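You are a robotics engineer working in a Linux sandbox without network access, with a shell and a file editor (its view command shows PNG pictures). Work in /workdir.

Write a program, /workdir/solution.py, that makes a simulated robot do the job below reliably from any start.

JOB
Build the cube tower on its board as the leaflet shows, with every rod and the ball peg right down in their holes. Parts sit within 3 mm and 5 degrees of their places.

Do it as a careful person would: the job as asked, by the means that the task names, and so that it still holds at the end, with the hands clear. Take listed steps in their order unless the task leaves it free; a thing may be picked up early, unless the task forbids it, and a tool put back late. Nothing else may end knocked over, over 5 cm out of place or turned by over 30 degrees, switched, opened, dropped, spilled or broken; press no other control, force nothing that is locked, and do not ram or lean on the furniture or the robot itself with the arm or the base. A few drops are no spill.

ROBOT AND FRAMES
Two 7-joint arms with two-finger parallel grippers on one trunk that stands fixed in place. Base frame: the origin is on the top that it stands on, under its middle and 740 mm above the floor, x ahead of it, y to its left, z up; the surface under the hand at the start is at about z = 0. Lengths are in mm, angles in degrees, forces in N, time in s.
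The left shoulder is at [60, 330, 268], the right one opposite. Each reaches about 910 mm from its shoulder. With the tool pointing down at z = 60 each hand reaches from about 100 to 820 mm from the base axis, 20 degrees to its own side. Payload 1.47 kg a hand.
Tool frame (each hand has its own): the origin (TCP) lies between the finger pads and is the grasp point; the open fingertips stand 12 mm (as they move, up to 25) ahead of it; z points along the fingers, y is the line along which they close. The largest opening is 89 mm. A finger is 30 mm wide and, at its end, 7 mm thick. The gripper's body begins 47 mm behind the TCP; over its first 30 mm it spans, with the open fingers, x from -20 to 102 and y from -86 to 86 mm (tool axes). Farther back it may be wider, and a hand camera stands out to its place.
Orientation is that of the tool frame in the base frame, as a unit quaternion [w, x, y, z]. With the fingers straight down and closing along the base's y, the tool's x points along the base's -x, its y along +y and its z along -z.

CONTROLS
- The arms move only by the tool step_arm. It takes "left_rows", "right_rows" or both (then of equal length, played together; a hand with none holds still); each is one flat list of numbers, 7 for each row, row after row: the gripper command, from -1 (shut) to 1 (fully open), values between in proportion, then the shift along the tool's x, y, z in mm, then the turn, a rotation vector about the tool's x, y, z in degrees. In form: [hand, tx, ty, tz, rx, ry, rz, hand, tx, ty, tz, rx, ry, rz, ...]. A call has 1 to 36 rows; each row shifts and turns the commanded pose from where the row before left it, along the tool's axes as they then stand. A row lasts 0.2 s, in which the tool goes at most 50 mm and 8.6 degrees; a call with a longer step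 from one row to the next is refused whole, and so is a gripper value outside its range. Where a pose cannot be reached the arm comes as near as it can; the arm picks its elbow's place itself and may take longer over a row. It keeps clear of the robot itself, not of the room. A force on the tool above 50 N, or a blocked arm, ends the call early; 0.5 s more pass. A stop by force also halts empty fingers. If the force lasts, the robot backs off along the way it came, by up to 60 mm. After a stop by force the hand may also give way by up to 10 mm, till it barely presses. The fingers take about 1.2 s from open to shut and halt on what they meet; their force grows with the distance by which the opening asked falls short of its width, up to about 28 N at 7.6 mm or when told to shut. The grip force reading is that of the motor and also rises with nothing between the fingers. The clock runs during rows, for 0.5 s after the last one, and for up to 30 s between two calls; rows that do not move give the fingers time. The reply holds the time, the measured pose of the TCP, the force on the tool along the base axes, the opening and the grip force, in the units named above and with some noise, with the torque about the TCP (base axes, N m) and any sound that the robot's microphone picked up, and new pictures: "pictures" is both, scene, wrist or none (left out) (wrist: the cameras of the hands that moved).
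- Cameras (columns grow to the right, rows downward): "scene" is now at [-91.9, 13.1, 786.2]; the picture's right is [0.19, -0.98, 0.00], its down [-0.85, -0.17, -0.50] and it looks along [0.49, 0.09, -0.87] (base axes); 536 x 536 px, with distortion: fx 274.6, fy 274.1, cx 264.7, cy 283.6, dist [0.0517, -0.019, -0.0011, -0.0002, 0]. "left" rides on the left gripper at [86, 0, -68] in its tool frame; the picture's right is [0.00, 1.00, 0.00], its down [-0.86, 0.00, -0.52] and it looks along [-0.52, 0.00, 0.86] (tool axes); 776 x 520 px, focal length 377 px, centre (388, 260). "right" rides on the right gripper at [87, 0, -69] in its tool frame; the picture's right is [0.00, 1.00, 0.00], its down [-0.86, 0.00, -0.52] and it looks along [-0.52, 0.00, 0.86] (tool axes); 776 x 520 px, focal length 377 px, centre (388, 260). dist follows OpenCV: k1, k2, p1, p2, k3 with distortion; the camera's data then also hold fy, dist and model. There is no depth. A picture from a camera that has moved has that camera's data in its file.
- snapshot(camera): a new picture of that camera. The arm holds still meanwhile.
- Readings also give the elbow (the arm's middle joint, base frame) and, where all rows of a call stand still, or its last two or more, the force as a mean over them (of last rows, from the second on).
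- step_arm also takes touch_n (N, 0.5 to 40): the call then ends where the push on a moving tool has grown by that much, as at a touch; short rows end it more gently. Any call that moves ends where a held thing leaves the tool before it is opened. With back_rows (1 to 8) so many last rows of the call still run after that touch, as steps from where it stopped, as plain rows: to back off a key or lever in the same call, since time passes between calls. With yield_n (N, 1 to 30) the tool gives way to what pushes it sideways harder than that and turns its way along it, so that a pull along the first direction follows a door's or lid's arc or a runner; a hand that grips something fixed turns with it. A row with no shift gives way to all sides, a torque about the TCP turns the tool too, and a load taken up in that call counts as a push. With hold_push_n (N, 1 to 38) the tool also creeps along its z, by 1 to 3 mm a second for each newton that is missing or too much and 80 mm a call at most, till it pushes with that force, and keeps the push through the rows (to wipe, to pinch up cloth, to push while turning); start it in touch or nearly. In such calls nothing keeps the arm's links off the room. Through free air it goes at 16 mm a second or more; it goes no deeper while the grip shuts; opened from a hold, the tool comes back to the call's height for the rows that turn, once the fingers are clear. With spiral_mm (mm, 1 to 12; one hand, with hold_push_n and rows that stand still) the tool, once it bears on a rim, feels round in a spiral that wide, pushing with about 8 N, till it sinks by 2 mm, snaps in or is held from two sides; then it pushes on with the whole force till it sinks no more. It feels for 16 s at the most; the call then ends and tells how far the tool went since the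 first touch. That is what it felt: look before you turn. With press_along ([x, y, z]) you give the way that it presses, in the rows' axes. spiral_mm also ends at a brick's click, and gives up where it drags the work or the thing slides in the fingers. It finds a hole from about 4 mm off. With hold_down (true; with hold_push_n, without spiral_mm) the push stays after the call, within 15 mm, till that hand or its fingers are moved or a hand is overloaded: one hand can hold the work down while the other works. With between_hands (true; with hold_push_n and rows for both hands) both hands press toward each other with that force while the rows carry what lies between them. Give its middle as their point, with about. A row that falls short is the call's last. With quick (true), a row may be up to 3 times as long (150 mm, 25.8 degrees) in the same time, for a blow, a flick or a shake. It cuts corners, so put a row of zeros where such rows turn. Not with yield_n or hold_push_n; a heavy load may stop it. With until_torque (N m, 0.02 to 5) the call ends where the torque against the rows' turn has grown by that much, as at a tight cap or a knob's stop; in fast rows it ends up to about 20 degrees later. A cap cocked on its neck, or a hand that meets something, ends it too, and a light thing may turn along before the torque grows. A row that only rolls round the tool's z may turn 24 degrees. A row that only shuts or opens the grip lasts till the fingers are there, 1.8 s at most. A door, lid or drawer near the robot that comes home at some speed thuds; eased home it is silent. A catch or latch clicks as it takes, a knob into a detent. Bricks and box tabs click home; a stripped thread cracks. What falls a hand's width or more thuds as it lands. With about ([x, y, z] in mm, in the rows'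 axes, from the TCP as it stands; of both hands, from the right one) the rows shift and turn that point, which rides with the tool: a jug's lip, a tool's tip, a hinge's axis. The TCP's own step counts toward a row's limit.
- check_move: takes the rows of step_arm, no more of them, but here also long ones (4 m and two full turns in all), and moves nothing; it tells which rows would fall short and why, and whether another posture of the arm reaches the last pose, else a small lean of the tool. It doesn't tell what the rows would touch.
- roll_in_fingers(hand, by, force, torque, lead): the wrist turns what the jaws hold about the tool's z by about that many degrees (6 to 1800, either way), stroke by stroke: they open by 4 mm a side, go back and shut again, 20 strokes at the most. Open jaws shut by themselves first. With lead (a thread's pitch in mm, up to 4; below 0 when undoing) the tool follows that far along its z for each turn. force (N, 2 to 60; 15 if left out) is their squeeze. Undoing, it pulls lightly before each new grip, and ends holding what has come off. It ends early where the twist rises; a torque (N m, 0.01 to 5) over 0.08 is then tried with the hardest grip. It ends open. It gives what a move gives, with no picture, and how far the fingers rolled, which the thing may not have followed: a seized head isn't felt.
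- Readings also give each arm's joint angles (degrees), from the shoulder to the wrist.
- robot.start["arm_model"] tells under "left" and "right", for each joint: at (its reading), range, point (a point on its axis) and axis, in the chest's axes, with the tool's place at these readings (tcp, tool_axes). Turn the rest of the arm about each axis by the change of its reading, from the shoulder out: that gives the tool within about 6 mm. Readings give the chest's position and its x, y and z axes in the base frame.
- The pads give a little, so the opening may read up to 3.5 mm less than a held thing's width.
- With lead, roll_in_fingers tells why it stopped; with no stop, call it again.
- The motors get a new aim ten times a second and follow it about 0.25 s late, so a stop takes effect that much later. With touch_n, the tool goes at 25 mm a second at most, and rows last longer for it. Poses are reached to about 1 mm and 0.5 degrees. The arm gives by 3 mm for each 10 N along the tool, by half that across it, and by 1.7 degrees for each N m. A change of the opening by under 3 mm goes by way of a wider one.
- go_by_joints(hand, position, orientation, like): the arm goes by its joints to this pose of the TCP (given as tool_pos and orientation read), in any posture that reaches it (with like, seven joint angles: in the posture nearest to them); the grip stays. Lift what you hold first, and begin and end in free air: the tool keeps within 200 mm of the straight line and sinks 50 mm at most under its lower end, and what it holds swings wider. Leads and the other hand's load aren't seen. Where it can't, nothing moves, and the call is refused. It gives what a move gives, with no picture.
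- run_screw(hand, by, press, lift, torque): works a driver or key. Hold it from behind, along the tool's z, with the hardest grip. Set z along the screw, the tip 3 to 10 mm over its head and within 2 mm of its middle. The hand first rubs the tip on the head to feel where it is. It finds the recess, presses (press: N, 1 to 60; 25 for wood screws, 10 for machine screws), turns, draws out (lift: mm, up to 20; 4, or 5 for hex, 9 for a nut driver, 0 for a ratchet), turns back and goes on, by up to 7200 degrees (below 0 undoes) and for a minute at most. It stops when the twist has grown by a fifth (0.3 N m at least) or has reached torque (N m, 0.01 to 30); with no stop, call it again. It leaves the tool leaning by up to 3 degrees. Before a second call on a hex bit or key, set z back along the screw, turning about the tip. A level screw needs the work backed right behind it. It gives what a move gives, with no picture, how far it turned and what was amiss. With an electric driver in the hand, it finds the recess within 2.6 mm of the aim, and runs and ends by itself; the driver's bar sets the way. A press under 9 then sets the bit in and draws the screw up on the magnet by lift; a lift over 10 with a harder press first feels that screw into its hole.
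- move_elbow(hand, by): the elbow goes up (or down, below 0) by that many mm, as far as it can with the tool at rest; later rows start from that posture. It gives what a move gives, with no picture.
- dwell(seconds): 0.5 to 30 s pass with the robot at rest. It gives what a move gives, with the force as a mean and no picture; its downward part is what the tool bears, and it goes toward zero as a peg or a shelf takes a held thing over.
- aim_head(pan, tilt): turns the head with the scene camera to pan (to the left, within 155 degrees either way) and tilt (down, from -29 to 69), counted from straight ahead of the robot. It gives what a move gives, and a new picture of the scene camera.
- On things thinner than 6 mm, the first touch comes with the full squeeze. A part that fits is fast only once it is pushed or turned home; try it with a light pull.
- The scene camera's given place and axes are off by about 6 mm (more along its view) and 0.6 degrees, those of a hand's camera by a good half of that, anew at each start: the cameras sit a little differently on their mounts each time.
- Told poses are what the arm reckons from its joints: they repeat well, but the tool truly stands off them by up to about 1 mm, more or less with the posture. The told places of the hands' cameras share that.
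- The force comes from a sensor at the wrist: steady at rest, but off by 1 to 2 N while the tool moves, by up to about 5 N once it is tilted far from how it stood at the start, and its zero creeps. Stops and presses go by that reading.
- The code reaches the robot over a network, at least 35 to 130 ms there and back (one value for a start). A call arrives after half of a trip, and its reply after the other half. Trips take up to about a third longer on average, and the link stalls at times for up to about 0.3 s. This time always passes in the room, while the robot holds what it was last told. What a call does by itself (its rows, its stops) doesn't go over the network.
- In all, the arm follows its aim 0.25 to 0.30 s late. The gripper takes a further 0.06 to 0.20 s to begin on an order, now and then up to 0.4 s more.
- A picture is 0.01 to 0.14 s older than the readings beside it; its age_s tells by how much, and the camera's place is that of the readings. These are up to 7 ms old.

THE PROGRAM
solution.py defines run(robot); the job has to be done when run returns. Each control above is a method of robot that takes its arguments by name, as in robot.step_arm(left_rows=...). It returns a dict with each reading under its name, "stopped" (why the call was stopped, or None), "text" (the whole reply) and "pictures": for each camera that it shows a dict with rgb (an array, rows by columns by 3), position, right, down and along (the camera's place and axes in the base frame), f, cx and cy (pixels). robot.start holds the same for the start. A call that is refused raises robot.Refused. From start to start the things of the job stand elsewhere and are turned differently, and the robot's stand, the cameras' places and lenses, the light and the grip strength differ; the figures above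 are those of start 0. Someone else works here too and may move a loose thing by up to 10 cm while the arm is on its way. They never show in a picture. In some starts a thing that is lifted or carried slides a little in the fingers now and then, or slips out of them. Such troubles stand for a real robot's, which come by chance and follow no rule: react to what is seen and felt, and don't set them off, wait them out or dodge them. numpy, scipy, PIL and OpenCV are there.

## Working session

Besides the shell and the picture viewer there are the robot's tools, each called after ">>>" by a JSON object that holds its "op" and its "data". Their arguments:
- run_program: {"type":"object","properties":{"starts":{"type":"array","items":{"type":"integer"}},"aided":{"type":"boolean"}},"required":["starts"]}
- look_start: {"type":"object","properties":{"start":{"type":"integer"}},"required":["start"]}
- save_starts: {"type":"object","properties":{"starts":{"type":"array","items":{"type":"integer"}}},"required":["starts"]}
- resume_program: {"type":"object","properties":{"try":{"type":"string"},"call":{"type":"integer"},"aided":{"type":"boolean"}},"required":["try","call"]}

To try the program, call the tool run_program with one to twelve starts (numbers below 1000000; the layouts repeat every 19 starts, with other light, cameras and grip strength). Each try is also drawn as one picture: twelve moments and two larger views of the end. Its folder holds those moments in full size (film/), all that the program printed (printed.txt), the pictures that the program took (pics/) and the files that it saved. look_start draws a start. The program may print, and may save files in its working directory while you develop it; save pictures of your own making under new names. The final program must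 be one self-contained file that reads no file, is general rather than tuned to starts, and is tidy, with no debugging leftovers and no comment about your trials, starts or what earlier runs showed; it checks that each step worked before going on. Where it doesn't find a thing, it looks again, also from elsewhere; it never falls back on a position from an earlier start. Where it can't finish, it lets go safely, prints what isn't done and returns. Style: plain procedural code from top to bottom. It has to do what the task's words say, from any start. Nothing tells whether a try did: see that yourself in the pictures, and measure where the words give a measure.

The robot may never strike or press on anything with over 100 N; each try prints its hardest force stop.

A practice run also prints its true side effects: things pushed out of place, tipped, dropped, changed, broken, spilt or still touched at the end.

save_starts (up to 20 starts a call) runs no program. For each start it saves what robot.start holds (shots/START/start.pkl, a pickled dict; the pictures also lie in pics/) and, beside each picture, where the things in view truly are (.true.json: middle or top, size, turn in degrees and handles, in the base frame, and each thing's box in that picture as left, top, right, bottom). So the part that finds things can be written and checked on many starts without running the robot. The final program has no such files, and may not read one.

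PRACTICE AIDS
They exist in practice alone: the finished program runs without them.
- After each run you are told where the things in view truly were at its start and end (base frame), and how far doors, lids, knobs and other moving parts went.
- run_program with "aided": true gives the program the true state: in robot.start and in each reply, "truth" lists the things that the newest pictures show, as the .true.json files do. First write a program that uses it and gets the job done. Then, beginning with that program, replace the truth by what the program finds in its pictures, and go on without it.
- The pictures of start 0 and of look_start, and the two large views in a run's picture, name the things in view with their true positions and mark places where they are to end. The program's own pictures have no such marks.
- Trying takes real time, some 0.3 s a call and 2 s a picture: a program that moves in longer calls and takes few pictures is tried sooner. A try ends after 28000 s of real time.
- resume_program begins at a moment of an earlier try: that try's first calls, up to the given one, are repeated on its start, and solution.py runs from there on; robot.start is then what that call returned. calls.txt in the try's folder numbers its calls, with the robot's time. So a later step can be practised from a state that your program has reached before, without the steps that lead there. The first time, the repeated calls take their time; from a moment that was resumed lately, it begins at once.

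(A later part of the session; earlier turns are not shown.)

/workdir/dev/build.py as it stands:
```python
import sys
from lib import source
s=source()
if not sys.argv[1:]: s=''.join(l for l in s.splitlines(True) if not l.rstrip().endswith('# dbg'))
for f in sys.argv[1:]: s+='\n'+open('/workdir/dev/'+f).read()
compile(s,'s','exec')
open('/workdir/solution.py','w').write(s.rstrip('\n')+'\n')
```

>>> {"op": "run_program", "data": {"starts": [145,146,147,148,149,150,151,152,153,154,155,156]}}

```text
start 145: the program ran to its end; ended at 555 s after 366 calls; force stops 0; side effects: none; picture: runs/019_start145/film.png
truly, at the start (base frame, mm): silver rod middle [231.0, 203.0, 32.0], turned -68.0 degrees; silver rod middle [272.0, 219.0, 32.0], turned -68.0 degrees; brown two-cube link middle [376.0, 170.0, 14.0], turned -78.0 degrees; brown two-cube link middle [553.0, 310.0, 14.0], turned 30.0 degrees; silver rod middle [288.0, 178.0, 32.0], turned -68.0 degrees; silver rod middle [304.0, 137.0, 32.0], turned -68.0 degrees; red three-cube link middle [318.0, -427.0, 14.0], turned 171.0 degrees; red three-cube link middle [419.0, -311.0, 14.0], turned -164.0 degrees; silver rod middle [296.0, -211.0, 32.0], turned -86.0 degrees; red three-cube link middle [502.0, 12.0, 14.0], turned -80.0 degrees; silver rod middle [299.0, -255.0, 32.0], turned -86.0 degrees; brown cube middle [297.0, 333.0, 14.0], turned -101.0 degrees; yellow ball peg middle [302.0, -299.0, 29.0], turned -86.0 degrees; tower board middle [335.0, -80.0, 10.0], turned -90.0 degrees; rod rack middle [267.0, 170.0, 10.0], turned -68.0 degrees; rod rack middle [277.0, -256.0, 10.0], turned -86.0 degrees
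truly, at the end (base frame, mm): silver rod middle [385.0, -30.0, 87.0], turned -60.0 degrees; silver rod middle [335.0, -80.0, 195.0], turned -100.0 degrees; brown two-cube link middle [385.0, -80.0, 60.0], turned -90.0 degrees; brown two-cube link middle [285.0, -80.0, 60.0], turned -90.0 degrees; silver rod middle [285.0, -130.0, 33.0], turned -81.0 degrees; red three-cube link middle [335.0, -80.0, 168.0], turned -90.0 degrees; red three-cube link middle [335.0, -130.0, 114.0], turned -180.0 degrees; silver rod middle [285.0, -30.0, 87.0], turned -81.0 degrees; silver rod middle [385.0, -30.0, 33.0], turned -79.0 degrees; red three-cube link middle [335.0, -29.0, 114.0], turned 0.0 degrees; brown cube middle [335.0, -80.0, 222.0], turned 180.0 degrees; yellow ball peg middle [335.0, -80.0, 245.0], turned -47.0 degrees; rod rack middle [267.0, 170.0, 10.0], turned -68.0 degrees; rod rack middle [277.0, -255.0, 10.0], turned -86.0 degrees
The tower is built.

start 146: the program ran to its end; ended at 549 s after 367 calls; force stops 0; side effects: none; picture: runs/019_start146/film.png
truly, at the start (base frame, mm): silver rod middle [212.0, 337.0, 32.0], turned -63.0 degrees; silver rod middle [231.0, 297.0, 32.0], turned -63.0 degrees; silver rod middle [251.0, 258.0, 32.0], turned -63.0 degrees; brown two-cube link middle [432.0, 382.0, 14.0], turned 87.0 degrees; brown two-cube link middle [539.0, 423.0, 14.0], turned 49.0 degrees; silver rod middle [271.0, 317.0, 32.0], turned -63.0 degrees; silver rod middle [290.0, 278.0, 32.0], turned -63.0 degrees; silver rod middle [274.0, -33.0, 32.0], turned -102.0 degrees; silver rod middle [264.0, -76.0, 32.0], turned -102.0 degrees; red three-cube link middle [133.0, -150.0, 14.0], turned -165.0 degrees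; red three-cube link middle [496.0, -118.0, 14.0], turned 127.0 degrees; silver rod middle [255.0, -119.0, 32.0], turned -102.0 degrees; silver rod middle [317.0, -42.0, 32.0], turned -102.0 degrees; red three-cube link middle [521.0, 58.0, 14.0], turned -106.0 degrees; silver rod middle [307.0, -85.0, 32.0], turned -102.0 degrees; brown cube middle [367.0, 530.0, 14.0], turned 27.0 degrees
truly, at the end (base frame, mm): silver rod middle [336.0, 169.0, 141.0], turned -1.0 degrees; silver rod middle [335.0, 70.0, 141.0], turned -101.0 degrees; brown two-cube link middle [386.0, 119.0, 60.0], turned -91.0 degrees; brown two-cube link middle [286.0, 119.0, 60.0], turned -91.0 degrees; red three-cube link middle [336.0, 120.0, 168.0], turned -91.0 degrees; red three-cube link middle [335.0, 69.0, 114.0], turned 180.0 degrees; silver rod middle [336.0, 120.0, 195.0], turned -81.0 degrees; silver rod middle [285.0, 70.0, 33.0], turned -100.0 degrees; red three-cube link middle [336.0, 169.0, 114.0], turned -1.0 degrees; silver rod middle [285.0, 70.0, 87.0], turned -81.0 degrees; brown cube middle [336.0, 120.0, 222.0], turned -1.0 degrees; yellow ball peg middle [336.0, 119.0, 245.0], turned 56.0 degrees; rod rack middle [285.0, -80.0, 10.0], turned -102.0 degrees; rod rack middle [251.0, 307.0, 10.0], turned -63.0 degrees
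The tower is built.

start 147: the program ran to its end; ended at 566 s after 388 calls; force stops 0; side effects: none; picture: runs/019_start147/film.png
truly, at the start (base frame, mm): silver rod middle [314.0, 159.0, 32.0], turned -100.0 degrees; silver rod middle [306.0, 116.0, 32.0], turned -100.0 degrees; silver rod middle [298.0, 72.0, 32.0], turned -100.0 degrees; silver rod middle [357.0, 151.0, 32.0], turned -100.0 degrees; brown two-cube link middle [461.0, 93.0, 14.0], turned 114.0 degrees; brown two-cube link middle [163.0, 259.0, 14.0], turned -86.0 degrees; silver rod middle [349.0, 108.0, 32.0], turned -100.0 degrees; silver rod middle [342.0, 65.0, 32.0], turned -100.0 degrees; silver rod middle [334.0, -228.0, 32.0], turned -77.0 degrees; silver rod middle [344.0, -271.0, 32.0], turned -77.0 degrees; red three-cube link middle [497.0, -151.0, 14.0], turned 117.0 degrees; red three-cube link middle [527.0, -388.0, 14.0], turned 28.0 degrees; silver rod middle [353.0, -314.0, 32.0], turned -77.0 degrees; silver rod middle [377.0, -218.0, 32.0], turned -77.0 degrees; red three-cube link middle [133.0, -183.0, 14.0], turned -103.0 degrees; silver rod middle [387.0, -261.0, 32.0], turned -77.0 degrees
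truly, at the end (base frame, mm): silver rod middle [285.0, -130.0, 33.0], turned -120.0 degrees; brown two-cube link middle [385.0, -80.0, 60.0], turned 90.0 degrees; brown two-cube link middle [285.0, -80.0, 60.0], turned -90.0 degrees; red three-cube link middle [335.0, -30.0, 114.0], turned 180.0 degrees; red three-cube link middle [336.0, -80.0, 168.0], turned -90.0 degrees; red three-cube link middle [335.0, -130.0, 114.0], turned -180.0 degrees; brown cube middle [336.0, -80.0, 222.0], turned 0.0 degrees; yellow ball peg middle [335.0, -80.0, 245.0], turned 104.0 degrees; rod rack middle [328.0, 112.0, 10.0], turned -100.0 degrees; rod rack middle [365.0, -266.0, 10.0], turned -77.0 degrees
Trying again: no free way for the right hand
Trying again: the red link slipped out of the fingers
The tower is built.

start 148: the program ran to its end; ended at 571 s after 369 calls; force stops 0; side effects: none; picture: runs/019_start148/film.png
truly, at the start (base frame, mm): silver rod middle [161.0, 61.0, 32.0], turned -63.0 degrees; silver rod middle [180.0, 120.0, 32.0], turned -63.0 degrees; brown two-cube link middle [231.0, 270.0, 14.0], turned -6.0 degrees; brown two-cube link middle [567.0, 118.0, 14.0], turned -178.0 degrees; silver rod middle [200.0, 81.0, 32.0], turned -63.0 degrees; silver rod middle [165.0, -288.0, 32.0], turned -81.0 degrees; silver rod middle [172.0, -332.0, 32.0], turned -81.0 degrees; red three-cube link middle [345.0, -310.0, 14.0], turned 122.0 degrees; red three-cube link middle [443.0, -355.0, 14.0], turned -84.0 degrees; silver rod middle [179.0, -375.0, 32.0], turned -81.0 degrees; silver rod middle [209.0, -282.0, 32.0], turned -81.0 degrees; red three-cube link middle [441.0, -124.0, 14.0], turned -106.0 degrees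; silver rod middle [215.0, -325.0, 32.0], turned -81.0 degrees; brown cube middle [480.0, 179.0, 14.0], turned -90.0 degrees; yellow ball peg middle [296.0, -427.0, 21.0], turned 157.0 degrees; leaflet middle [605.0, -159.0, 133.0], turned -93.0 degrees
truly, at the end (base frame, mm): silver rod middle [336.0, -81.0, 87.0], turned -60.0 degrees; silver rod middle [335.0, -181.0, 33.0], turned -60.0 degrees; silver rod middle [287.0, -130.0, 195.0], turned -60.0 degrees; brown two-cube link middle [236.0, -130.0, 60.0], turned 90.0 degrees; brown two-cube link middle [336.0, -131.0, 60.0], turned 90.0 degrees; silver rod middle [236.0, -180.0, 87.0], turned -80.0 degrees; silver rod middle [235.0, -180.0, 33.0], turned -81.0 degrees; silver rod middle [236.0, -80.0, 87.0], turned -140.0 degrees; red three-cube link middle [286.0, -181.0, 114.0], turned 180.0 degrees; red three-cube link middle [286.0, -130.0, 168.0], turned 90.0 degrees; red three-cube link middle [286.0, -80.0, 114.0], turned 180.0 degrees; brown cube middle [287.0, -130.0, 222.0], turned 180.0 degrees; yellow ball peg middle [287.0, -130.0, 245.0], turned -141.0 degrees; rod rack middle [194.0, -327.0, 10.0], turned -81.0 degrees; rod rack middle [180.0, 71.0, 10.0], turned -63.0 degrees
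The tower is built.

start 149: the program ran to its end; ended at 592 s after 380 calls; force stops 0; side effects: none; picture: runs/019_start149/film.png
truly, at the start (base frame, mm): silver rod middle [228.0, 116.0, 32.0], turned -115.0 degrees; silver rod middle [268.0, 98.0, 32.0], turned -115.0 degrees; brown two-cube link middle [382.0, 98.0, 14.0], turned -172.0 degrees; brown two-cube link middle [589.0, 165.0, 14.0], turned -129.0 degrees; silver rod middle [250.0, 58.0, 32.0], turned -115.0 degrees; silver rod middle [186.0, -295.0, 32.0], turned -69.0 degrees; silver rod middle [202.0, -336.0, 32.0], turned -69.0 degrees; red three-cube link middle [521.0, -235.0, 14.0], turned -104.0 degrees; red three-cube link middle [468.0, -474.0, 14.0], turned 68.0 degrees; silver rod middle [218.0, -377.0, 32.0], turned -69.0 degrees; silver rod middle [227.0, -279.0, 32.0], turned -69.0 degrees; red three-cube link middle [468.0, -81.0, 14.0], turned -106.0 degrees; silver rod middle [243.0, -320.0, 32.0], turned -69.0 degrees; brown cube middle [482.0, 159.0, 14.0], turned -142.0 degrees; yellow ball peg middle [347.0, -337.0, 21.0], turned 120.0 degrees; rod rack middle [230.0, 67.0, 10.0], turned -115.0 degrees
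truly, at the end (base frame, mm): silver rod middle [335.0, -131.0, 195.0], turned -124.0 degrees; silver rod middle [285.0, -182.0, 33.0], turned -99.0 degrees; brown two-cube link middle [384.0, -130.0, 60.0], turned 91.0 degrees; brown two-cube link middle [284.0, -132.0, 60.0], turned 91.0 degrees; silver rod middle [284.0, -81.0, 87.0], turned -41.0 degrees; red three-cube link middle [335.0, -181.0, 114.0], turned -179.0 degrees; red three-cube link middle [335.0, -131.0, 168.0], turned 91.0 degrees; red three-cube link middle [334.0, -81.0, 114.0], turned -179.0 degrees; silver rod middle [384.0, -80.0, 87.0], turned -60.0 degrees; brown cube middle [335.0, -131.0, 222.0], turned -179.0 degrees; yellow ball peg middle [335.0, -131.0, 245.0], turned 158.0 degrees; rod rack middle [229.0, 67.0, 10.0], turned -114.0 degrees; rod rack middle [223.0, -328.0, 10.0], turned -69.0 degrees
Trying again: the cube is no longer where it was
Trying again: the ball peg has slid in the fingers
The tower is built.

start 150: the program ran to its end; ended at 588 s after 382 calls; force stops 0; side effects: none; picture: runs/019_start150/film.png
truly, at the start (base frame, mm): silver rod middle [325.0, 204.0, 32.0], turned -113.0 degrees; brown two-cube link middle [398.0, 102.0, 14.0], turned 78.0 degrees; brown two-cube link middle [551.0, 247.0, 14.0], turned -34.0 degrees; silver rod middle [308.0, 164.0, 32.0], turned -113.0 degrees; red three-cube link middle [379.0, -277.0, 14.0], turned 105.0 degrees; red three-cube link middle [524.0, -409.0, 14.0], turned -4.0 degrees; red three-cube link middle [446.0, -253.0, 14.0], turned -95.0 degrees; brown cube middle [410.0, 281.0, 14.0], turned -58.0 degrees; yellow ball peg middle [365.0, -435.0, 21.0], turned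 30.0 degrees; leaflet middle [611.0, -111.0, 133.0], turned -89.0 degrees; rod rack middle [288.0, 172.0, 10.0], turned -113.0 degrees; tower board middle [335.0, -80.0, 10.0], turned -90.0 degrees; rod rack middle [183.0, -270.0, 10.0], turned -65.0 degrees
truly, at the end (base frame, mm): silver rod middle [336.0, -81.0, 195.0], turned -140.0 degrees; brown two-cube link middle [386.0, -81.0, 60.0], turned 90.0 degrees; brown two-cube link middle [286.0, -81.0, 60.0], turned -90.0 degrees; silver rod middle [286.0, -131.0, 87.0], turned -140.0 degrees; silver rod middle [386.0, -31.0, 87.0], turned -121.0 degrees; silver rod middle [286.0, -131.0, 33.0], turned -80.0 degrees; red three-cube link middle [336.0, -131.0, 114.0], turned -180.0 degrees; red three-cube link middle [336.0, -81.0, 168.0], turned 90.0 degrees; silver rod middle [285.0, -31.0, 87.0], turned -120.0 degrees; red three-cube link middle [336.0, -31.0, 114.0], turned 180.0 degrees; brown cube middle [336.0, -81.0, 222.0], turned -180.0 degrees; yellow ball peg middle [335.0, -82.0, 245.0], turned 104.0 degrees; rod rack middle [287.0, 171.0, 10.0], turned -113.0 degrees; rod rack middle [183.0, -270.0, 10.0], turned -65.0 degrees
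Trying again: the fingers did not close on the brown link
The tower is built.

start 151: the program ran to its end; ended at 563 s after 364 calls; force stops 0; side effects: none; picture: runs/019_start151/film.png
truly, at the start (base frame, mm): silver rod middle [193.0, 244.0, 32.0], turned -60.0 degrees; silver rod middle [215.0, 206.0, 32.0], turned -60.0 degrees; silver rod middle [237.0, 168.0, 32.0], turned -60.0 degrees; silver rod middle [232.0, 266.0, 32.0], turned -60.0 degrees; brown two-cube link middle [420.0, 98.0, 14.0], turned 87.0 degrees; brown two-cube link middle [446.0, 257.0, 14.0], turned 175.0 degrees; silver rod middle [253.0, 228.0, 32.0], turned -60.0 degrees; silver rod middle [275.0, 190.0, 32.0], turned -60.0 degrees; silver rod middle [225.0, -258.0, 32.0], turned -62.0 degrees; silver rod middle [246.0, -297.0, 32.0], turned -62.0 degrees; red three-cube link middle [412.0, -228.0, 14.0], turned -108.0 degrees; red three-cube link middle [495.0, -355.0, 14.0], turned -14.0 degrees; silver rod middle [267.0, -336.0, 32.0], turned -62.0 degrees; silver rod middle [263.0, -237.0, 32.0], turned -62.0 degrees; red three-cube link middle [428.0, -62.0, 14.0], turned 103.0 degrees; silver rod middle [284.0, -276.0, 32.0], turned -62.0 degrees
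truly, at the end (base frame, mm): silver rod middle [336.0, 20.0, 87.0], turned -80.0 degrees; brown two-cube link middle [335.0, -30.0, 60.0], turned 90.0 degrees; brown two-cube link middle [235.0, -30.0, 60.0], turned 90.0 degrees; silver rod middle [236.0, 20.0, 87.0], turned -80.0 degrees; silver rod middle [235.0, -80.0, 33.0], turned -20.0 degrees; silver rod middle [235.0, -80.0, 87.0], turned -40.0 degrees; red three-cube link middle [285.0, -80.0, 114.0], turned 180.0 degrees; red three-cube link middle [286.0, -30.0, 168.0], turned 90.0 degrees; silver rod middle [286.0, -30.0, 195.0], turned -40.0 degrees; silver rod middle [335.0, -80.0, 33.0], turned -41.0 degrees; red three-cube link middle [286.0, 20.0, 114.0], turned 0.0 degrees; brown cube middle [286.0, -30.0, 222.0], turned 179.0 degrees; yellow ball peg middle [286.0, -30.0, 245.0], turned -11.0 degrees; rod rack middle [265.0, -287.0, 10.0], turned -62.0 degrees; rod rack middle [235.0, 218.0, 10.0], turned -60.0 degrees
The tower is built.

start 152: the program ran to its end; ended at 631 s after 405 calls; force stops 0; side effects: none; picture: runs/019_start152/film.png
truly, at the start (base frame, mm): silver rod middle [286.0, 234.0, 32.0], turned -95.0 degrees; silver rod middle [282.0, 190.0, 32.0], turned -95.0 degrees; silver rod middle [334.0, 274.0, 32.0], turned -95.0 degrees; brown two-cube link middle [224.0, 240.0, 14.0], turned 90.0 degrees; silver rod middle [330.0, 230.0, 32.0], turned -95.0 degrees; silver rod middle [326.0, 186.0, 32.0], turned -95.0 degrees; red three-cube link middle [489.0, -64.0, 14.0], turned -76.0 degrees; red three-cube link middle [488.0, -213.0, 14.0], turned 121.0 degrees; silver rod middle [249.0, -208.0, 32.0], turned -94.0 degrees; silver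 rod middle [300.0, -124.0, 32.0], turned -94.0 degrees; red three-cube link middle [427.0, 214.0, 14.0], turned -91.0 degrees; silver rod middle [297.0, -168.0, 32.0], turned -94.0 degrees; brown cube middle [321.0, 371.0, 14.0], turned -44.0 degrees; yellow ball peg middle [385.0, -286.0, 21.0], turned 34.0 degrees; tower board middle [335.0, 20.0, 10.0], turned -90.0 degrees; rod rack middle [275.0, -166.0, 10.0], turned -94.0 degrees
truly, at the end (base frame, mm): silver rod middle [336.0, 20.0, 195.0], turned -120.0 degrees; silver rod middle [285.0, -30.0, 87.0], turned -140.0 degrees; silver rod middle [285.0, -30.0, 33.0], turned -120.0 degrees; brown two-cube link middle [285.0, 20.0, 60.0], turned 90.0 degrees; brown two-cube link middle [385.0, 20.0, 60.0], turned 90.0 degrees; silver rod middle [285.0, 70.0, 87.0], turned -120.0 degrees; silver rod middle [385.0, 70.0, 87.0], turned -79.0 degrees; red three-cube link middle [335.0, 70.0, 114.0], turned -180.0 degrees; red three-cube link middle [336.0, 20.0, 168.0], turned -90.0 degrees; red three-cube link middle [336.0, -30.0, 114.0], turned 0.0 degrees; brown cube middle [336.0, 20.0, 222.0], turned 180.0 degrees; yellow ball peg middle [336.0, 20.0, 245.0], turned 91.0 degrees; rod rack middle [308.0, 232.0, 10.0], turned -95.0 degrees; rod rack middle [275.0, -166.0, 10.0], turned -94.0 degrees
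Trying again: the fingers met something on their way to the brown link
Trying again: the brown link has to be gripped another way
The tower is built.

start 153: the program ran to its end; ended at 602 s after 375 calls; force stops 0; side effects: none; picture: runs/019_start153/film.png
truly, at the start (base frame, mm): brown two-cube link middle [365.0, 332.0, 14.0], turned 105.0 degrees; brown two-cube link middle [498.0, 168.0, 14.0], turned 66.0 degrees; silver rod middle [275.0, 248.0, 32.0], turned -97.0 degrees; red three-cube link middle [501.0, -35.0, 14.0], turned -52.0 degrees; red three-cube link middle [557.0, -264.0, 14.0], turned -132.0 degrees; red three-cube link middle [152.0, 30.0, 14.0], turned -103.0 degrees; brown cube middle [521.0, 332.0, 14.0], turned -41.0 degrees; yellow ball peg middle [219.0, -208.0, 29.0], turned -87.0 degrees; tower board middle [335.0, 20.0, 10.0], turned -90.0 degrees; rod rack middle [253.0, 251.0, 10.0], turned -97.0 degrees; leaflet middle [665.0, 41.0, 133.0], turned -91.0 degrees; rod rack middle [195.0, -165.0, 10.0], turned -87.0 degrees
truly, at the end (base frame, mm): brown two-cube link middle [285.0, 20.0, 60.0], turned 90.0 degrees; brown two-cube link middle [385.0, 20.0, 60.0], turned -90.0 degrees; red three-cube link middle [335.0, 70.0, 114.0], turned 0.0 degrees; red three-cube link middle [336.0, 20.0, 168.0], turned 90.0 degrees; red three-cube link middle [336.0, -30.0, 114.0], turned 0.0 degrees; silver rod middle [285.0, -30.0, 33.0], turned -80.0 degrees; brown cube middle [336.0, 20.0, 222.0], turned -90.0 degrees; yellow ball peg middle [335.0, 20.0, 245.0], turned -48.0 degrees; rod rack middle [253.0, 249.0, 10.0], turned -98.0 degrees; rod rack middle [195.0, -166.0, 10.0], turned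 -87.0 degrees
The tower is built.

start 154: the program ran to its end; ended at 737 s after 460 calls; force stops 0; side effects: none; picture: runs/019_start154/film.png
truly, at the start (base frame, mm): silver rod middle [251.0, 143.0, 32.0], turned -122.0 degrees; brown two-cube link middle [358.0, 188.0, 14.0], turned 106.0 degrees; brown two-cube link middle [444.0, 192.0, 14.0], turned -77.0 degrees; red three-cube link middle [358.0, -304.0, 14.0], turned -80.0 degrees; red three-cube link middle [446.0, -281.0, 14.0], turned -65.0 degrees; red three-cube link middle [448.0, -106.0, 14.0], turned -138.0 degrees; silver rod middle [257.0, -266.0, 32.0], turned -69.0 degrees; brown cube middle [376.0, 318.0, 14.0], turned 121.0 degrees; yellow ball peg middle [273.0, -307.0, 29.0], turned -69.0 degrees; rod rack middle [209.0, 117.0, 10.0], turned -122.0 degrees; leaflet middle [614.0, -80.0, 133.0], turned -90.0 degrees; tower board middle [285.0, -80.0, 10.0], turned -90.0 degrees; rod rack middle [237.0, -274.0, 10.0], turned -69.0 degrees
truly, at the end (base frame, mm): silver rod middle [236.0, -131.0, 87.0], turned -120.0 degrees; silver rod middle [236.0, -131.0, 33.0], turned -121.0 degrees; brown two-cube link middle [336.0, -80.0, 60.0], turned 90.0 degrees; brown two-cube link middle [236.0, -81.0, 60.0], turned -90.0 degrees; silver rod middle [336.0, -130.0, 33.0], turned -120.0 degrees; red three-cube link middle [286.0, -80.0, 168.0], turned 90.0 degrees; red three-cube link middle [285.0, -31.0, 114.0], turned 0.0 degrees; red three-cube link middle [286.0, -130.0, 114.0], turned 0.0 degrees; brown cube middle [286.0, -80.0, 222.0], turned 0.0 degrees; yellow ball peg middle [286.0, -80.0, 245.0], turned -54.0 degrees; rod rack middle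 [236.0, -273.0, 10.0], turned -69.0 degrees; rod rack middle [210.0, 117.0, 10.0], turned -122.0 degrees
Trying again: the red link slipped out of the fingers
Trying again: stopped in row 2 (right hand): the held thing left the tool; the commanded pose is now the measured one
Trying another way: the red link slipped out of the fingers
Trying again: the red link slipped out of the fingers
Trying again: the red link has to be gripped another way
Trying another way: it found no way there; nothing moved
Trying again: the red link has to be gripped another way
Trying again: the red link slipped out of the fingers
Trying again: stopped in row 1 (right hand): the held thing left the tool; the commanded pose is now the measured one
The tower is built.

start 155: the program ran to its end; ended at 1133 s after 642 calls; force stops 0; side effects: none; picture: runs/019_start155/film.png
truly, at the start (base frame, mm): silver rod middle [275.0, 154.0, 32.0], turned -102.0 degrees; silver rod middle [266.0, 111.0, 32.0], turned -102.0 degrees; silver rod middle [257.0, 68.0, 32.0], turned -102.0 degrees; silver rod middle [318.0, 145.0, 32.0], turned -102.0 degrees; brown two-cube link middle [241.0, 311.0, 14.0], turned 42.0 degrees; brown two-cube link middle [424.0, 108.0, 14.0], turned -40.0 degrees; silver rod middle [309.0, 102.0, 32.0], turned -102.0 degrees; silver rod middle [300.0, 59.0, 32.0], turned -102.0 degrees; silver rod middle [257.0, -233.0, 32.0], turned -96.0 degrees; silver rod middle [252.0, -277.0, 32.0], turned -96.0 degrees; red three-cube link middle [422.0, -296.0, 14.0], turned -74.0 degrees; red three-cube link middle [521.0, -311.0, 14.0], turned -71.0 degrees; silver rod middle [248.0, -320.0, 32.0], turned -96.0 degrees; silver rod middle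 [301.0, -238.0, 32.0], turned -96.0 degrees; red three-cube link middle [490.0, -48.0, 14.0], turned 83.0 degrees; silver rod middle [296.0, -281.0, 32.0], turned -96.0 degrees
truly, at the end (base frame, mm): silver rod middle [336.0, -30.0, 141.0], turned -125.0 degrees; brown two-cube link middle [285.0, -80.0, 60.0], turned -90.0 degrees; brown two-cube link middle [385.0, -80.0, 60.0], turned -90.0 degrees; silver rod middle [385.0, -30.0, 87.0], turned -98.0 degrees; red three-cube link middle [335.0, -130.0, 114.0], turned 0.0 degrees; red three-cube link middle [337.0, -80.0, 168.0], turned 90.0 degrees; silver rod middle [341.0, -82.0, 195.0], turned -91.0 degrees; silver rod middle [285.0, -129.0, 33.0], turned -80.0 degrees; red three-cube link middle [335.0, -30.0, 114.0], turned 0.0 degrees; brown cube middle [345.0, -84.0, 222.0], turned -91.0 degrees; yellow ball peg middle [348.0, -112.0, 29.0], turned 133.0 degrees; rod rack middle [274.0, -279.0, 10.0], turned -96.0 degrees; rod rack middle [287.0, 106.0, 10.0], turned -102.0 degrees
Trying again: no free way for the right hand
Trying again: the rod slipped out of the fingers
Trying again: stopped in row 1 (left hand): the held thing left the tool; the commanded pose is now the measured one
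Trying again: the ball peg does not seem to sit in its place
Trying another way: it found no way there; nothing moved
Trying again: it found no way there; nothing moved
Trying again: it found no way there; nothing moved
Trying again: it found no way there; nothing moved
Trying again: it found no way there; nothing moved
Trying again: the tower is not where it was
Trying again: the tower is not where it was
Trying again: the tower is not where it was
Trying again: the tower is not where it was
Trying again: the tower is not where it was
Trying again: the tower is not where it was
Trying again: the tower is not where it was
Trying again: the tower is not where it was
Trying again: the tower is not where it was
Trying again: the tower is not where it was
Trying again: the tower is not where it was
Trying another way: the ball peg slipped out of the fingers
Trying again: the ball peg slipped out of the fingers
Trying again: no ball peg can be gripped
Trying again: no ball peg can be gripped
Trying again: no ball peg can be gripped
Not done: still to put in: ball peg

start 156: the program ran to its end; ended at 570 s after 384 calls; force stops 0; side effects: none; picture: runs/019_start156/film.png
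truly, at the start (base frame, mm): silver rod middle [313.0, 144.0, 32.0], turned -94.0 degrees; silver rod middle [310.0, 100.0, 32.0], turned -94.0 degrees; silver rod middle [307.0, 57.0, 32.0], turned -94.0 degrees; silver rod middle [357.0, 141.0, 32.0], turned -94.0 degrees; brown two-cube link middle [281.0, 321.0, 14.0], turned -19.0 degrees; brown two-cube link middle [473.0, 76.0, 14.0], turned 22.0 degrees; silver rod middle [354.0, 97.0, 32.0], turned -94.0 degrees; silver rod middle [351.0, 53.0, 32.0], turned -94.0 degrees; silver rod middle [304.0, -220.0, 32.0], turned -111.0 degrees; silver rod middle [288.0, -261.0, 32.0], turned -111.0 degrees; red three-cube link middle [540.0, -408.0, 14.0], turned 176.0 degrees; red three-cube link middle [488.0, -290.0, 14.0], turned -151.0 degrees; silver rod middle [272.0, -302.0, 32.0], turned -111.0 degrees; silver rod middle [345.0, -236.0, 32.0], turned -111.0 degrees; red three-cube link middle [497.0, -169.0, 14.0], turned -51.0 degrees; silver rod middle [329.0, -277.0, 32.0], turned -111.0 degrees
truly, at the end (base frame, mm): silver rod middle [335.0, -80.0, 195.0], turned -121.0 degrees; silver rod middle [285.0, -30.0, 87.0], turned -120.0 degrees; brown two-cube link middle [285.0, -80.0, 60.0], turned -90.0 degrees; brown two-cube link middle [385.0, -80.0, 60.0], turned -90.0 degrees; silver rod middle [385.0, -30.0, 87.0], turned -100.0 degrees; red three-cube link middle [335.0, -80.0, 168.0], turned -90.0 degrees; red three-cube link middle [335.0, -130.0, 114.0], turned -180.0 degrees; silver rod middle [285.0, -130.0, 33.0], turned -80.0 degrees; red three-cube link middle [335.0, -30.0, 114.0], turned 0.0 degrees; brown cube middle [335.0, -81.0, 222.0], turned 0.0 degrees; yellow ball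 peg middle [335.0, -81.0, 245.0], turned -72.0 degrees; rod rack middle [309.0, -269.0, 10.0], turned -111.0 degrees; rod rack middle [331.0, 98.0, 10.0], turned -94.0 degrees
Trying again: the fingers did not close on the brown link
The tower is built.
```

View /workdir/runs/019_start155/film.png

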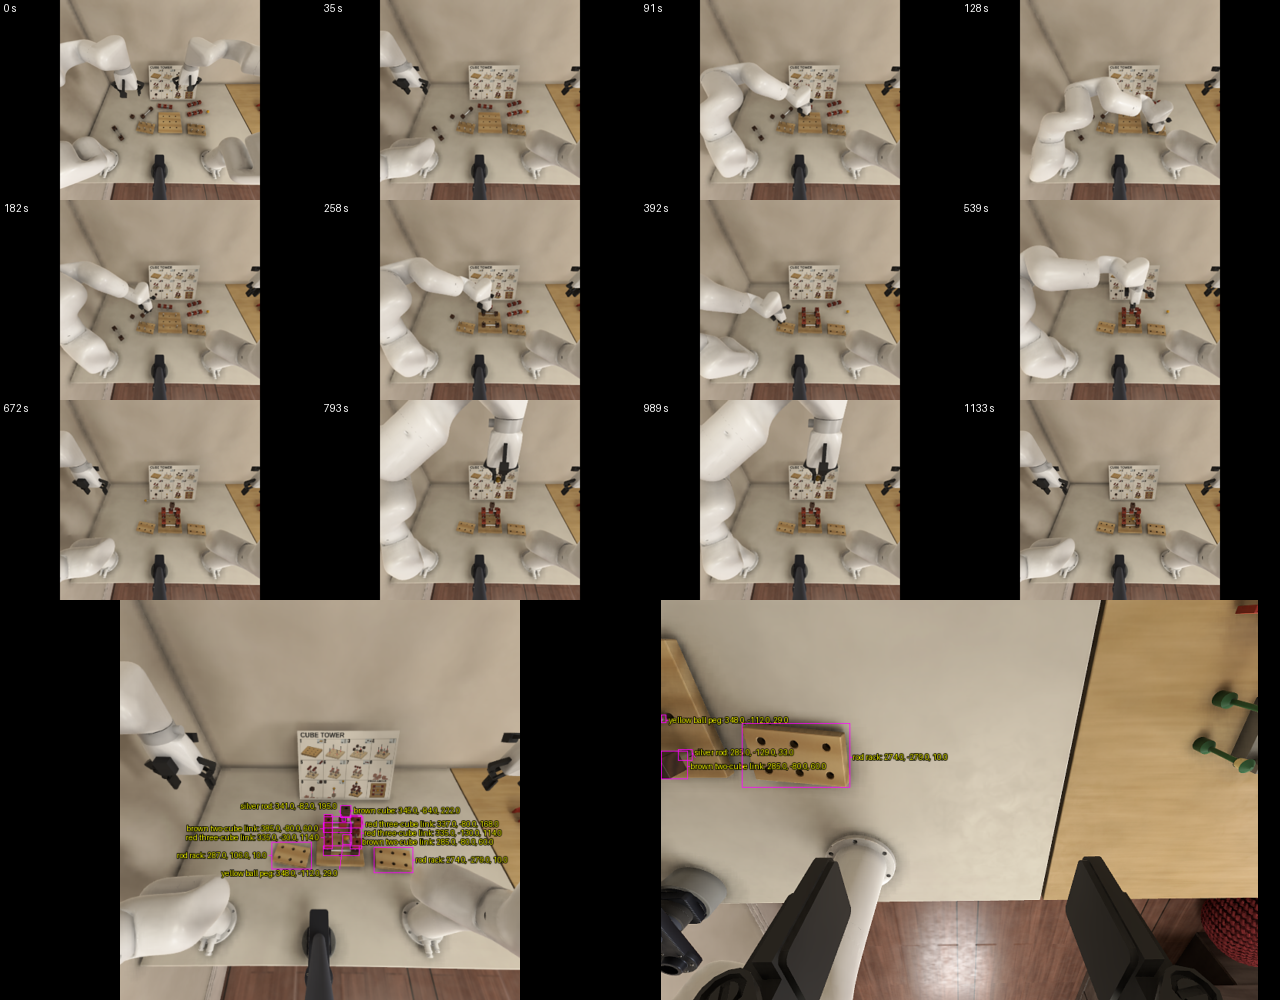

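```bash
cd /workdir/runs/019_start155; sed -n '325,480p' calls.txt | awk '{printf "%s %s %s | ", $1,$2,$4} NR%5==0{print ""}'; ls pics | grep png | tail -150 | tr '\n' ' '
```

```text
325 485.0 snapshot | 326 490.3 go_by_joints | 327 493.3 go_by_joints | 328 495.7 step_arm | 329 495.8 snapshot | 
330 496.9 step_arm | 331 499.9 step_arm | 332 501.5 step_arm | 333 502.9 step_arm | 334 504.3 step_arm | 
335 504.4 snapshot | 336 506.9 step_arm | 337 509.2 go_by_joints | 338 509.3 snapshot | 339 510.5 step_arm | 
340 513.2 step_arm | 341 513.3 snapshot | 342 514.9 step_arm | 343 516.7 step_arm | 344 516.8 snapshot | 
345 518.4 step_arm | 346 520.8 go_by_joints | 347 523.4 step_arm | 348 523.5 snapshot | 349 524.6 step_arm | 
350 527.6 step_arm | 351 529.2 step_arm | 352 530.6 step_arm | 353 532.0 step_arm | 354 532.1 snapshot | 
355 534.2 step_arm | 356 536.5 go_by_joints | 357 536.6 snapshot | 358 538.7 step_arm | 359 541.2 step_arm | 
360 543.9 step_arm | 361 545.3 step_arm | 362 545.4 snapshot | 363 546.9 step_arm | 364 548.7 step_arm | 
365 548.8 snapshot | 366 551.8 go_by_joints | 367 553.4 step_arm | 368 555.1 go_by_joints | 369 555.2 snapshot | 
370 556.5 step_arm | 371 559.5 step_arm | 372 561.1 step_arm | 373 562.5 step_arm | 374 563.9 step_arm | 
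375 564.0 snapshot | 376 566.7 step_arm | 377 568.6 go_by_joints | 378 568.6 snapshot | 379 570.4 step_arm | 
380 572.3 step_arm | 381 574.9 step_arm | 382 576.5 step_arm | 383 579.1 step_arm | 384 580.6 step_arm | 
385 583.2 step_arm | 386 584.8 step_arm | 387 584.8 snapshot | 388 587.6 step_arm | 389 589.5 step_arm | 
390 589.5 snapshot | 391 590.6 step_arm | 392 592.4 step_arm | 393 594.2 go_by_joints | 394 594.3 snapshot | 
395 596.3 go_by_joints | 396 596.4 snapshot | 397 601.1 go_by_joints | 398 601.2 snapshot | 399 605.2 go_by_joints | 
400 606.2 step_arm | 401 606.3 snapshot | 402 608.1 step_arm | 403 610.0 go_by_joints | 404 611.4 step_arm | 
405 611.5 snapshot | 406 613.4 step_arm | 407 616.9 go_by_joints | 408 618.3 step_arm | 409 618.4 snapshot | 
410 624.1 go_by_joints | 411 624.2 snapshot | 412 625.8 step_arm | 413 628.5 go_by_joints | 414 629.6 step_arm | 
415 629.6 snapshot | 416 631.4 step_arm | 417 636.0 go_by_joints | 418 637.0 step_arm | 419 637.0 snapshot | 
420 639.0 step_arm | 421 641.6 go_by_joints | 422 642.9 step_arm | 423 643.0 snapshot | 424 645.9 go_by_joints | 
425 646.0 snapshot | 426 650.8 go_by_joints | 427 650.9 snapshot | 428 657.3 go_by_joints | 429 657.4 snapshot | 
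430 660.4 go_by_joints | 431 660.4 snapshot | 432 665.3 go_by_joints | 433 665.4 snapshot | 434 669.4 go_by_joints | 
435 671.8 step_arm | 436 673.6 go_by_joints | 437 673.7 snapshot | 438 676.8 go_by_joints | 439 676.9 snapshot | 
440 681.8 go_by_joints | 441 681.8 snapshot | 442 688.0 go_by_joints | 443 690.5 go_by_joints | 444 690.6 snapshot | 
445 692.2 go_by_joints | 446 692.3 snapshot | 447 693.5 go_by_joints | 448 693.6 snapshot | 449 696.9 go_by_joints | 
450 699.0 go_by_joints | 451 699.1 snapshot | 452 703.1 go_by_joints | 453 703.2 snapshot | 454 707.0 go_by_joints | 
455 707.1 snapshot | 456 709.6 go_by_joints | 457 712.1 go_by_joints | 458 712.2 snapshot | 459 716.0 go_by_joints | 
460 716.2 snapshot | 461 721.0 go_by_joints | 462 721.1 snapshot | 463 725.0 go_by_joints | 464 727.0 go_by_joints | 
465 727.1 snapshot | 466 730.0 go_by_joints | 467 730.1 snapshot | 468 734.9 go_by_joints | 469 735.0 snapshot | 
470 744.5 step_arm | 471 749.8 go_by_joints | 472 749.8 snapshot | 473 750.9 step_arm | 474 753.9 step_arm | 
475 755.5 step_arm | 476 756.9 step_arm | 477 758.3 step_arm | 478 758.4 snapshot | 479 762.2 step_arm | 
480 763.3 step_arm | 183_left.png 189_left.png 191_left.png 195_left.png 198_left.png 200_left.png 207_left.png 209_left.png 212_left.png 215_left.png 217_left.png 224_left.png 226_left.png 229_left.png 233_left.png 236_right.png 243_right.png 245_right.png 250_right.png 253_right.png 257_right.png 263_right.png 266_right.png 269_right.png 273_right.png 276_right.png 282_right.png 286_right.png 289_right.png 292_right.png 295_left.png 306_left.png 308_left.png 310_left.png 313_left.png 320_left.png 323_left.png 326_left.png 329_left.png 331_left.png 338_left.png 342_left.png 345_left.png 348_left.png 352_right.png 358_right.png 361_right.png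 364_right.png 368_right.png 372_left.png 378_left.png 381_left.png 385_left.png 388_left.png 392_left.png 398_left.png 401_left.png 407_left.png 410_left.png 414_right.png 420_right.png 424_right.png 433_right.png 436_right.png 440_right.png 442_right.png 445_right.png 448_right.png 452_right.png 456_right.png 458_right.png 462_right.png 467_right.png 471_right.png 473_right.png 475_right.png 477_right.png 479_right.png 481_right.png 486_left.png 488_left.png 490_left.png 494_right.png 496_right.png 498_right.png 501_left.png 503_left.png 505_left.png 509_right.png 511_right.png 513_right.png 516_left.png 518_left.png 520_left.png 524_left.png 530_left.png 543_left.png 545_left.png 547_left.png 550_left.png 553_left.png 555_left.png 557_left.png 559_left.png 562_left.png 564_left.png 566_left.png 568_left.png 571_left.png 574_left.png 576_left.png 578_left.png 581_left.png 583_left.png 585_left.png 587_left.png 591_left.png 594_left.png 596_left.png 599_left.png 604_left.png 608_left.png 610_left.png 612_left.png 618_left.png 622_left.png 624_left.png 626_left.png 629_left.png 631_left.png 633_left.png 635_left.png 639_left.png 641_left.png 643_left.png 645_left.png 649_left.png 652_left.png 654_left.png 656_left.png 659_left.png 665_left.png 669_left.png 673_left.png 677_left.png 681_left.png 685_left.png 689_left.png 693_left.png 697_left.png 
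```

```bash
cd /workdir/dev; python3 - <<'E'
import cv2, numpy as np
names=['401_left','407_left','410_left','414_right','420_right','424_right','433_right','436_right','440_right']
ims=[]
for k in names:
    im=cv2.imread('/workdir/runs/019_start155/pics/%s.png'%k);cv2.putText(im,k,(10,25),0,0.8,(0,255,0),2);ims.append(cv2.resize(im,None,fx=.8,fy=.8))
m=np.vstack([np.hstack(ims[i:i+3]) for i in (0,3,6)])
cv2.imwrite('/workdir/v/c155.png',m)
E
```

```text
(no output)
```

View /workdir/v/c155.png

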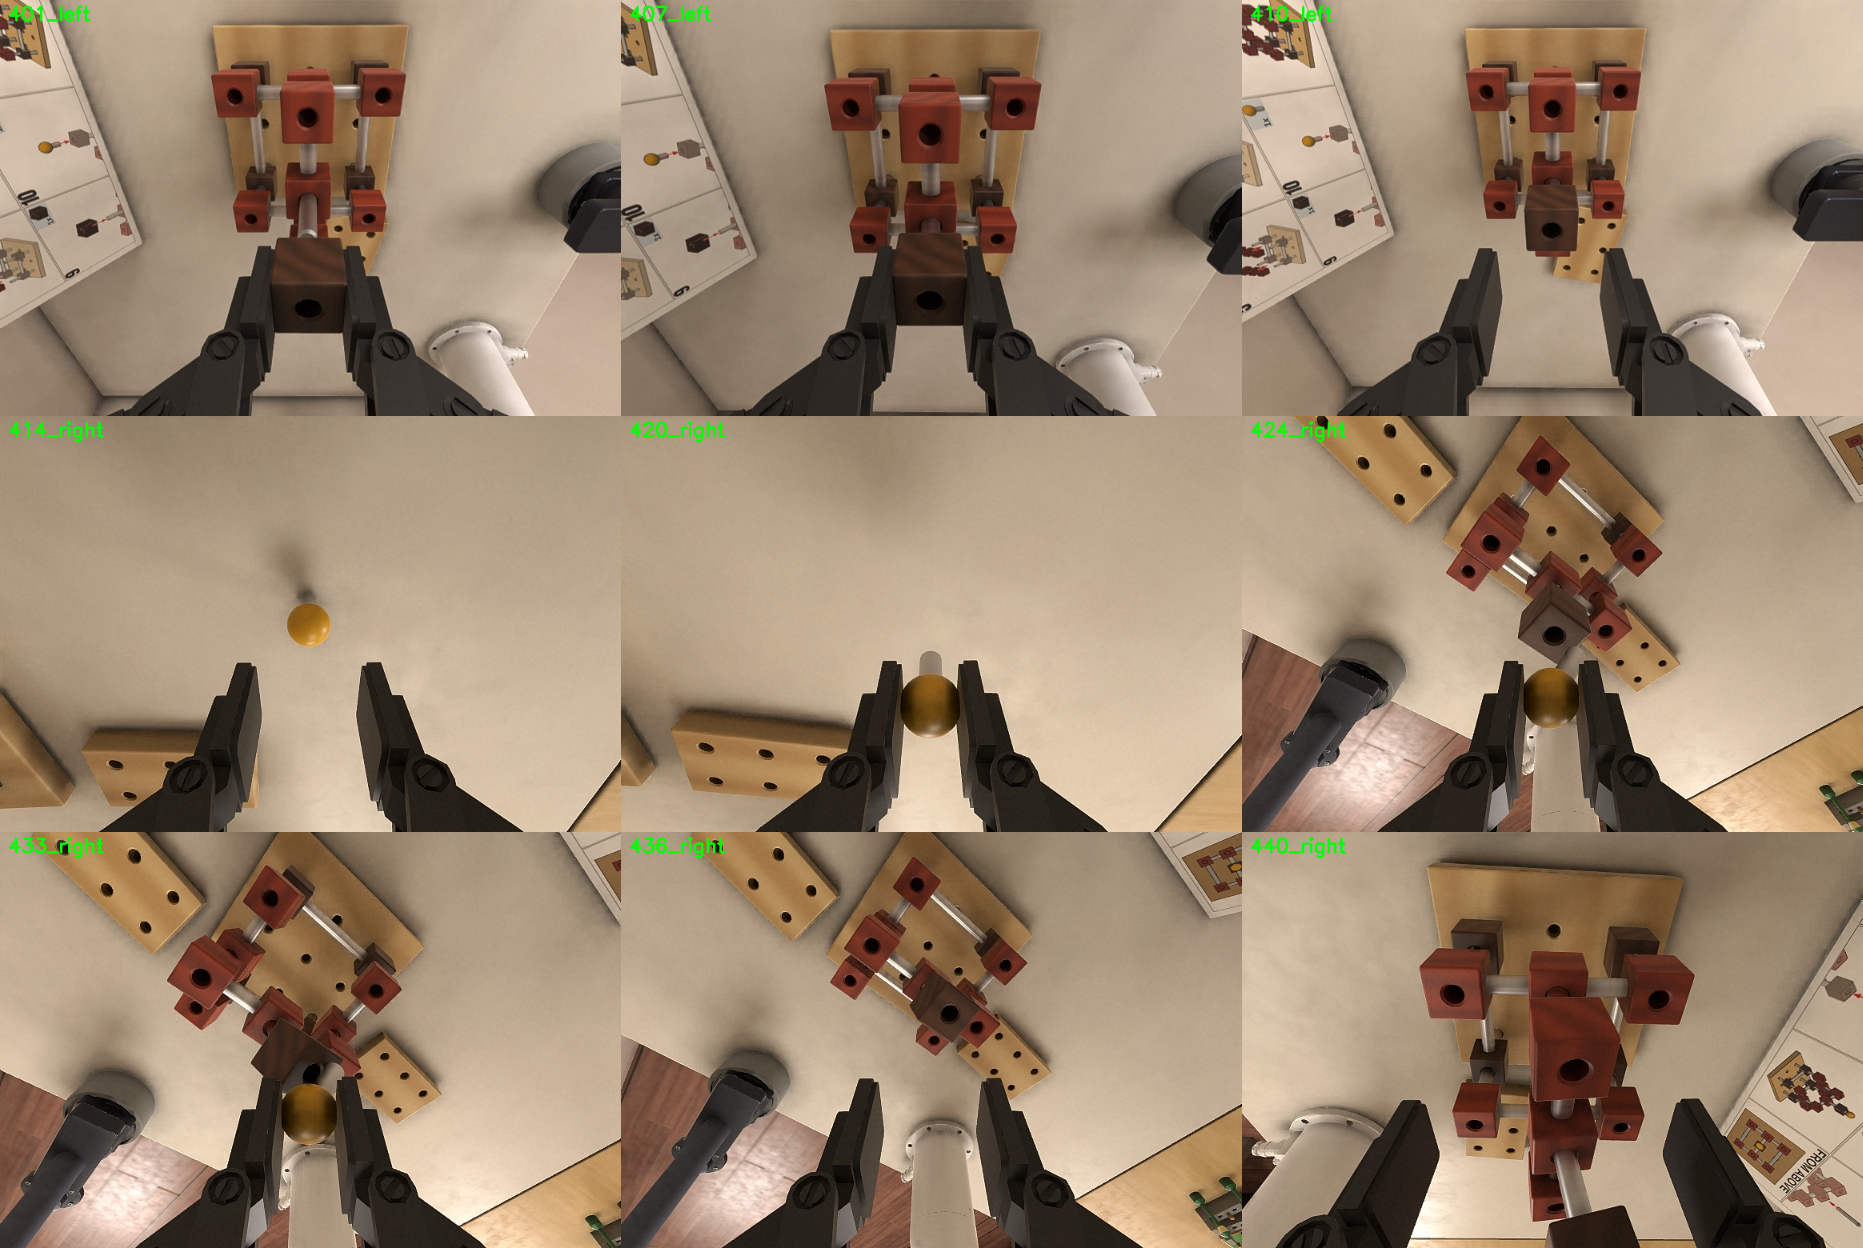

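```bash
cd /workdir; cp solution.py dev/solution_019.py; cp -r src src_v5; cd dev; python3 build.py rec.py
```

```text
(no output)
```

>>> {"op": "run_program", "data": {"starts": [155,154]}}

```text
start 155: the program ran to its end; ended at 544 s after 371 calls; force stops 0; side effects: none; picture: runs/020_start155/film.png
truly, at the start (base frame, mm): silver rod middle [275.0, 154.0, 32.0], turned -102.0 degrees; silver rod middle [266.0, 111.0, 32.0], turned -102.0 degrees; silver rod middle [257.0, 68.0, 32.0], turned -102.0 degrees; silver rod middle [318.0, 145.0, 32.0], turned -102.0 degrees; brown two-cube link middle [241.0, 311.0, 14.0], turned 42.0 degrees; brown two-cube link middle [424.0, 108.0, 14.0], turned -40.0 degrees; silver rod middle [309.0, 102.0, 32.0], turned -102.0 degrees; silver rod middle [300.0, 59.0, 32.0], turned -102.0 degrees; silver rod middle [257.0, -233.0, 32.0], turned -96.0 degrees; silver rod middle [252.0, -277.0, 32.0], turned -96.0 degrees; red three-cube link middle [422.0, -296.0, 14.0], turned -74.0 degrees; red three-cube link middle [521.0, -311.0, 14.0], turned -71.0 degrees; silver rod middle [248.0, -320.0, 32.0], turned -96.0 degrees; silver rod middle [301.0, -238.0, 32.0], turned -96.0 degrees; red three-cube link middle [490.0, -48.0, 14.0], turned 83.0 degrees; silver rod middle [296.0, -281.0, 32.0], turned -96.0 degrees
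truly, at the end (base frame, mm): brown two-cube link middle [285.0, -80.0, 60.0], turned -90.0 degrees; brown two-cube link middle [385.0, -80.0, 60.0], turned -90.0 degrees; silver rod middle [385.0, -30.0, 87.0], turned -101.0 degrees; silver rod middle [285.0, -30.0, 87.0], turned -81.0 degrees; red three-cube link middle [335.0, -130.0, 114.0], turned 0.0 degrees; red three-cube link middle [335.0, -80.0, 168.0], turned 90.0 degrees; silver rod middle [336.0, -80.0, 195.0], turned -80.0 degrees; silver rod middle [285.0, -130.0, 33.0], turned -79.0 degrees; red three-cube link middle [335.0, -30.0, 114.0], turned 0.0 degrees; brown cube middle [336.0, -80.0, 222.0], turned -90.0 degrees; yellow ball peg middle [335.0, -80.0, 245.0], turned 48.0 degrees; rod rack middle [273.0, -279.0, 10.0], turned -96.0 degrees; rod rack middle [287.0, 106.0, 10.0], turned -102.0 degrees
Trying again: no free way for the right hand
Trying again: the cube is no longer where it was
The tower is built.
real 852 s, cpu 52 s, calls 372

start 154: the program ran to its end; ended at 568 s after 382 calls; force stops 0; side effects: none; picture: runs/020_start154/film.png
truly, at the start (base frame, mm): silver rod middle [251.0, 143.0, 32.0], turned -122.0 degrees; brown two-cube link middle [358.0, 188.0, 14.0], turned 106.0 degrees; brown two-cube link middle [444.0, 192.0, 14.0], turned -77.0 degrees; red three-cube link middle [358.0, -304.0, 14.0], turned -80.0 degrees; red three-cube link middle [446.0, -281.0, 14.0], turned -65.0 degrees; red three-cube link middle [448.0, -106.0, 14.0], turned -138.0 degrees; silver rod middle [257.0, -266.0, 32.0], turned -69.0 degrees; brown cube middle [376.0, 318.0, 14.0], turned 121.0 degrees; yellow ball peg middle [273.0, -307.0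, 29.0], turned -69.0 degrees; rod rack middle [209.0, 117.0, 10.0], turned -122.0 degrees; leaflet middle [614.0, -80.0, 133.0], turned -90.0 degrees; tower board middle [285.0, -80.0, 10.0], turned -90.0 degrees; rod rack middle [237.0, -274.0, 10.0], turned -69.0 degrees
truly, at the end (base frame, mm): silver rod middle [236.0, -131.0, 87.0], turned -120.0 degrees; silver rod middle [235.0, -131.0, 33.0], turned -120.0 degrees; brown two-cube link middle [335.0, -81.0, 60.0], turned 90.0 degrees; brown two-cube link middle [235.0, -81.0, 60.0], turned -90.0 degrees; silver rod middle [335.0, -131.0, 33.0], turned -120.0 degrees; red three-cube link middle [285.0, -81.0, 168.0], turned 90.0 degrees; red three-cube link middle [286.0, -131.0, 114.0], turned 0.0 degrees; red three-cube link middle [285.0, -31.0, 114.0], turned 180.0 degrees; brown cube middle [285.0, -81.0, 222.0], turned 0.0 degrees; yellow ball peg middle [285.0, -81.0, 245.0], turned -66.0 degrees; rod rack middle [237.0, -273.0, 10.0], turned -69.0 degrees; rod rack middle [210.0, 117.0, 10.0], turned -122.0 degrees
Trying again: the rod slipped out of the fingers
Trying again: stopped in row 1 (left hand): the held thing left the tool; the commanded pose is now the measured one
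The tower is built.
real 905 s, cpu 68 s, calls 383
```

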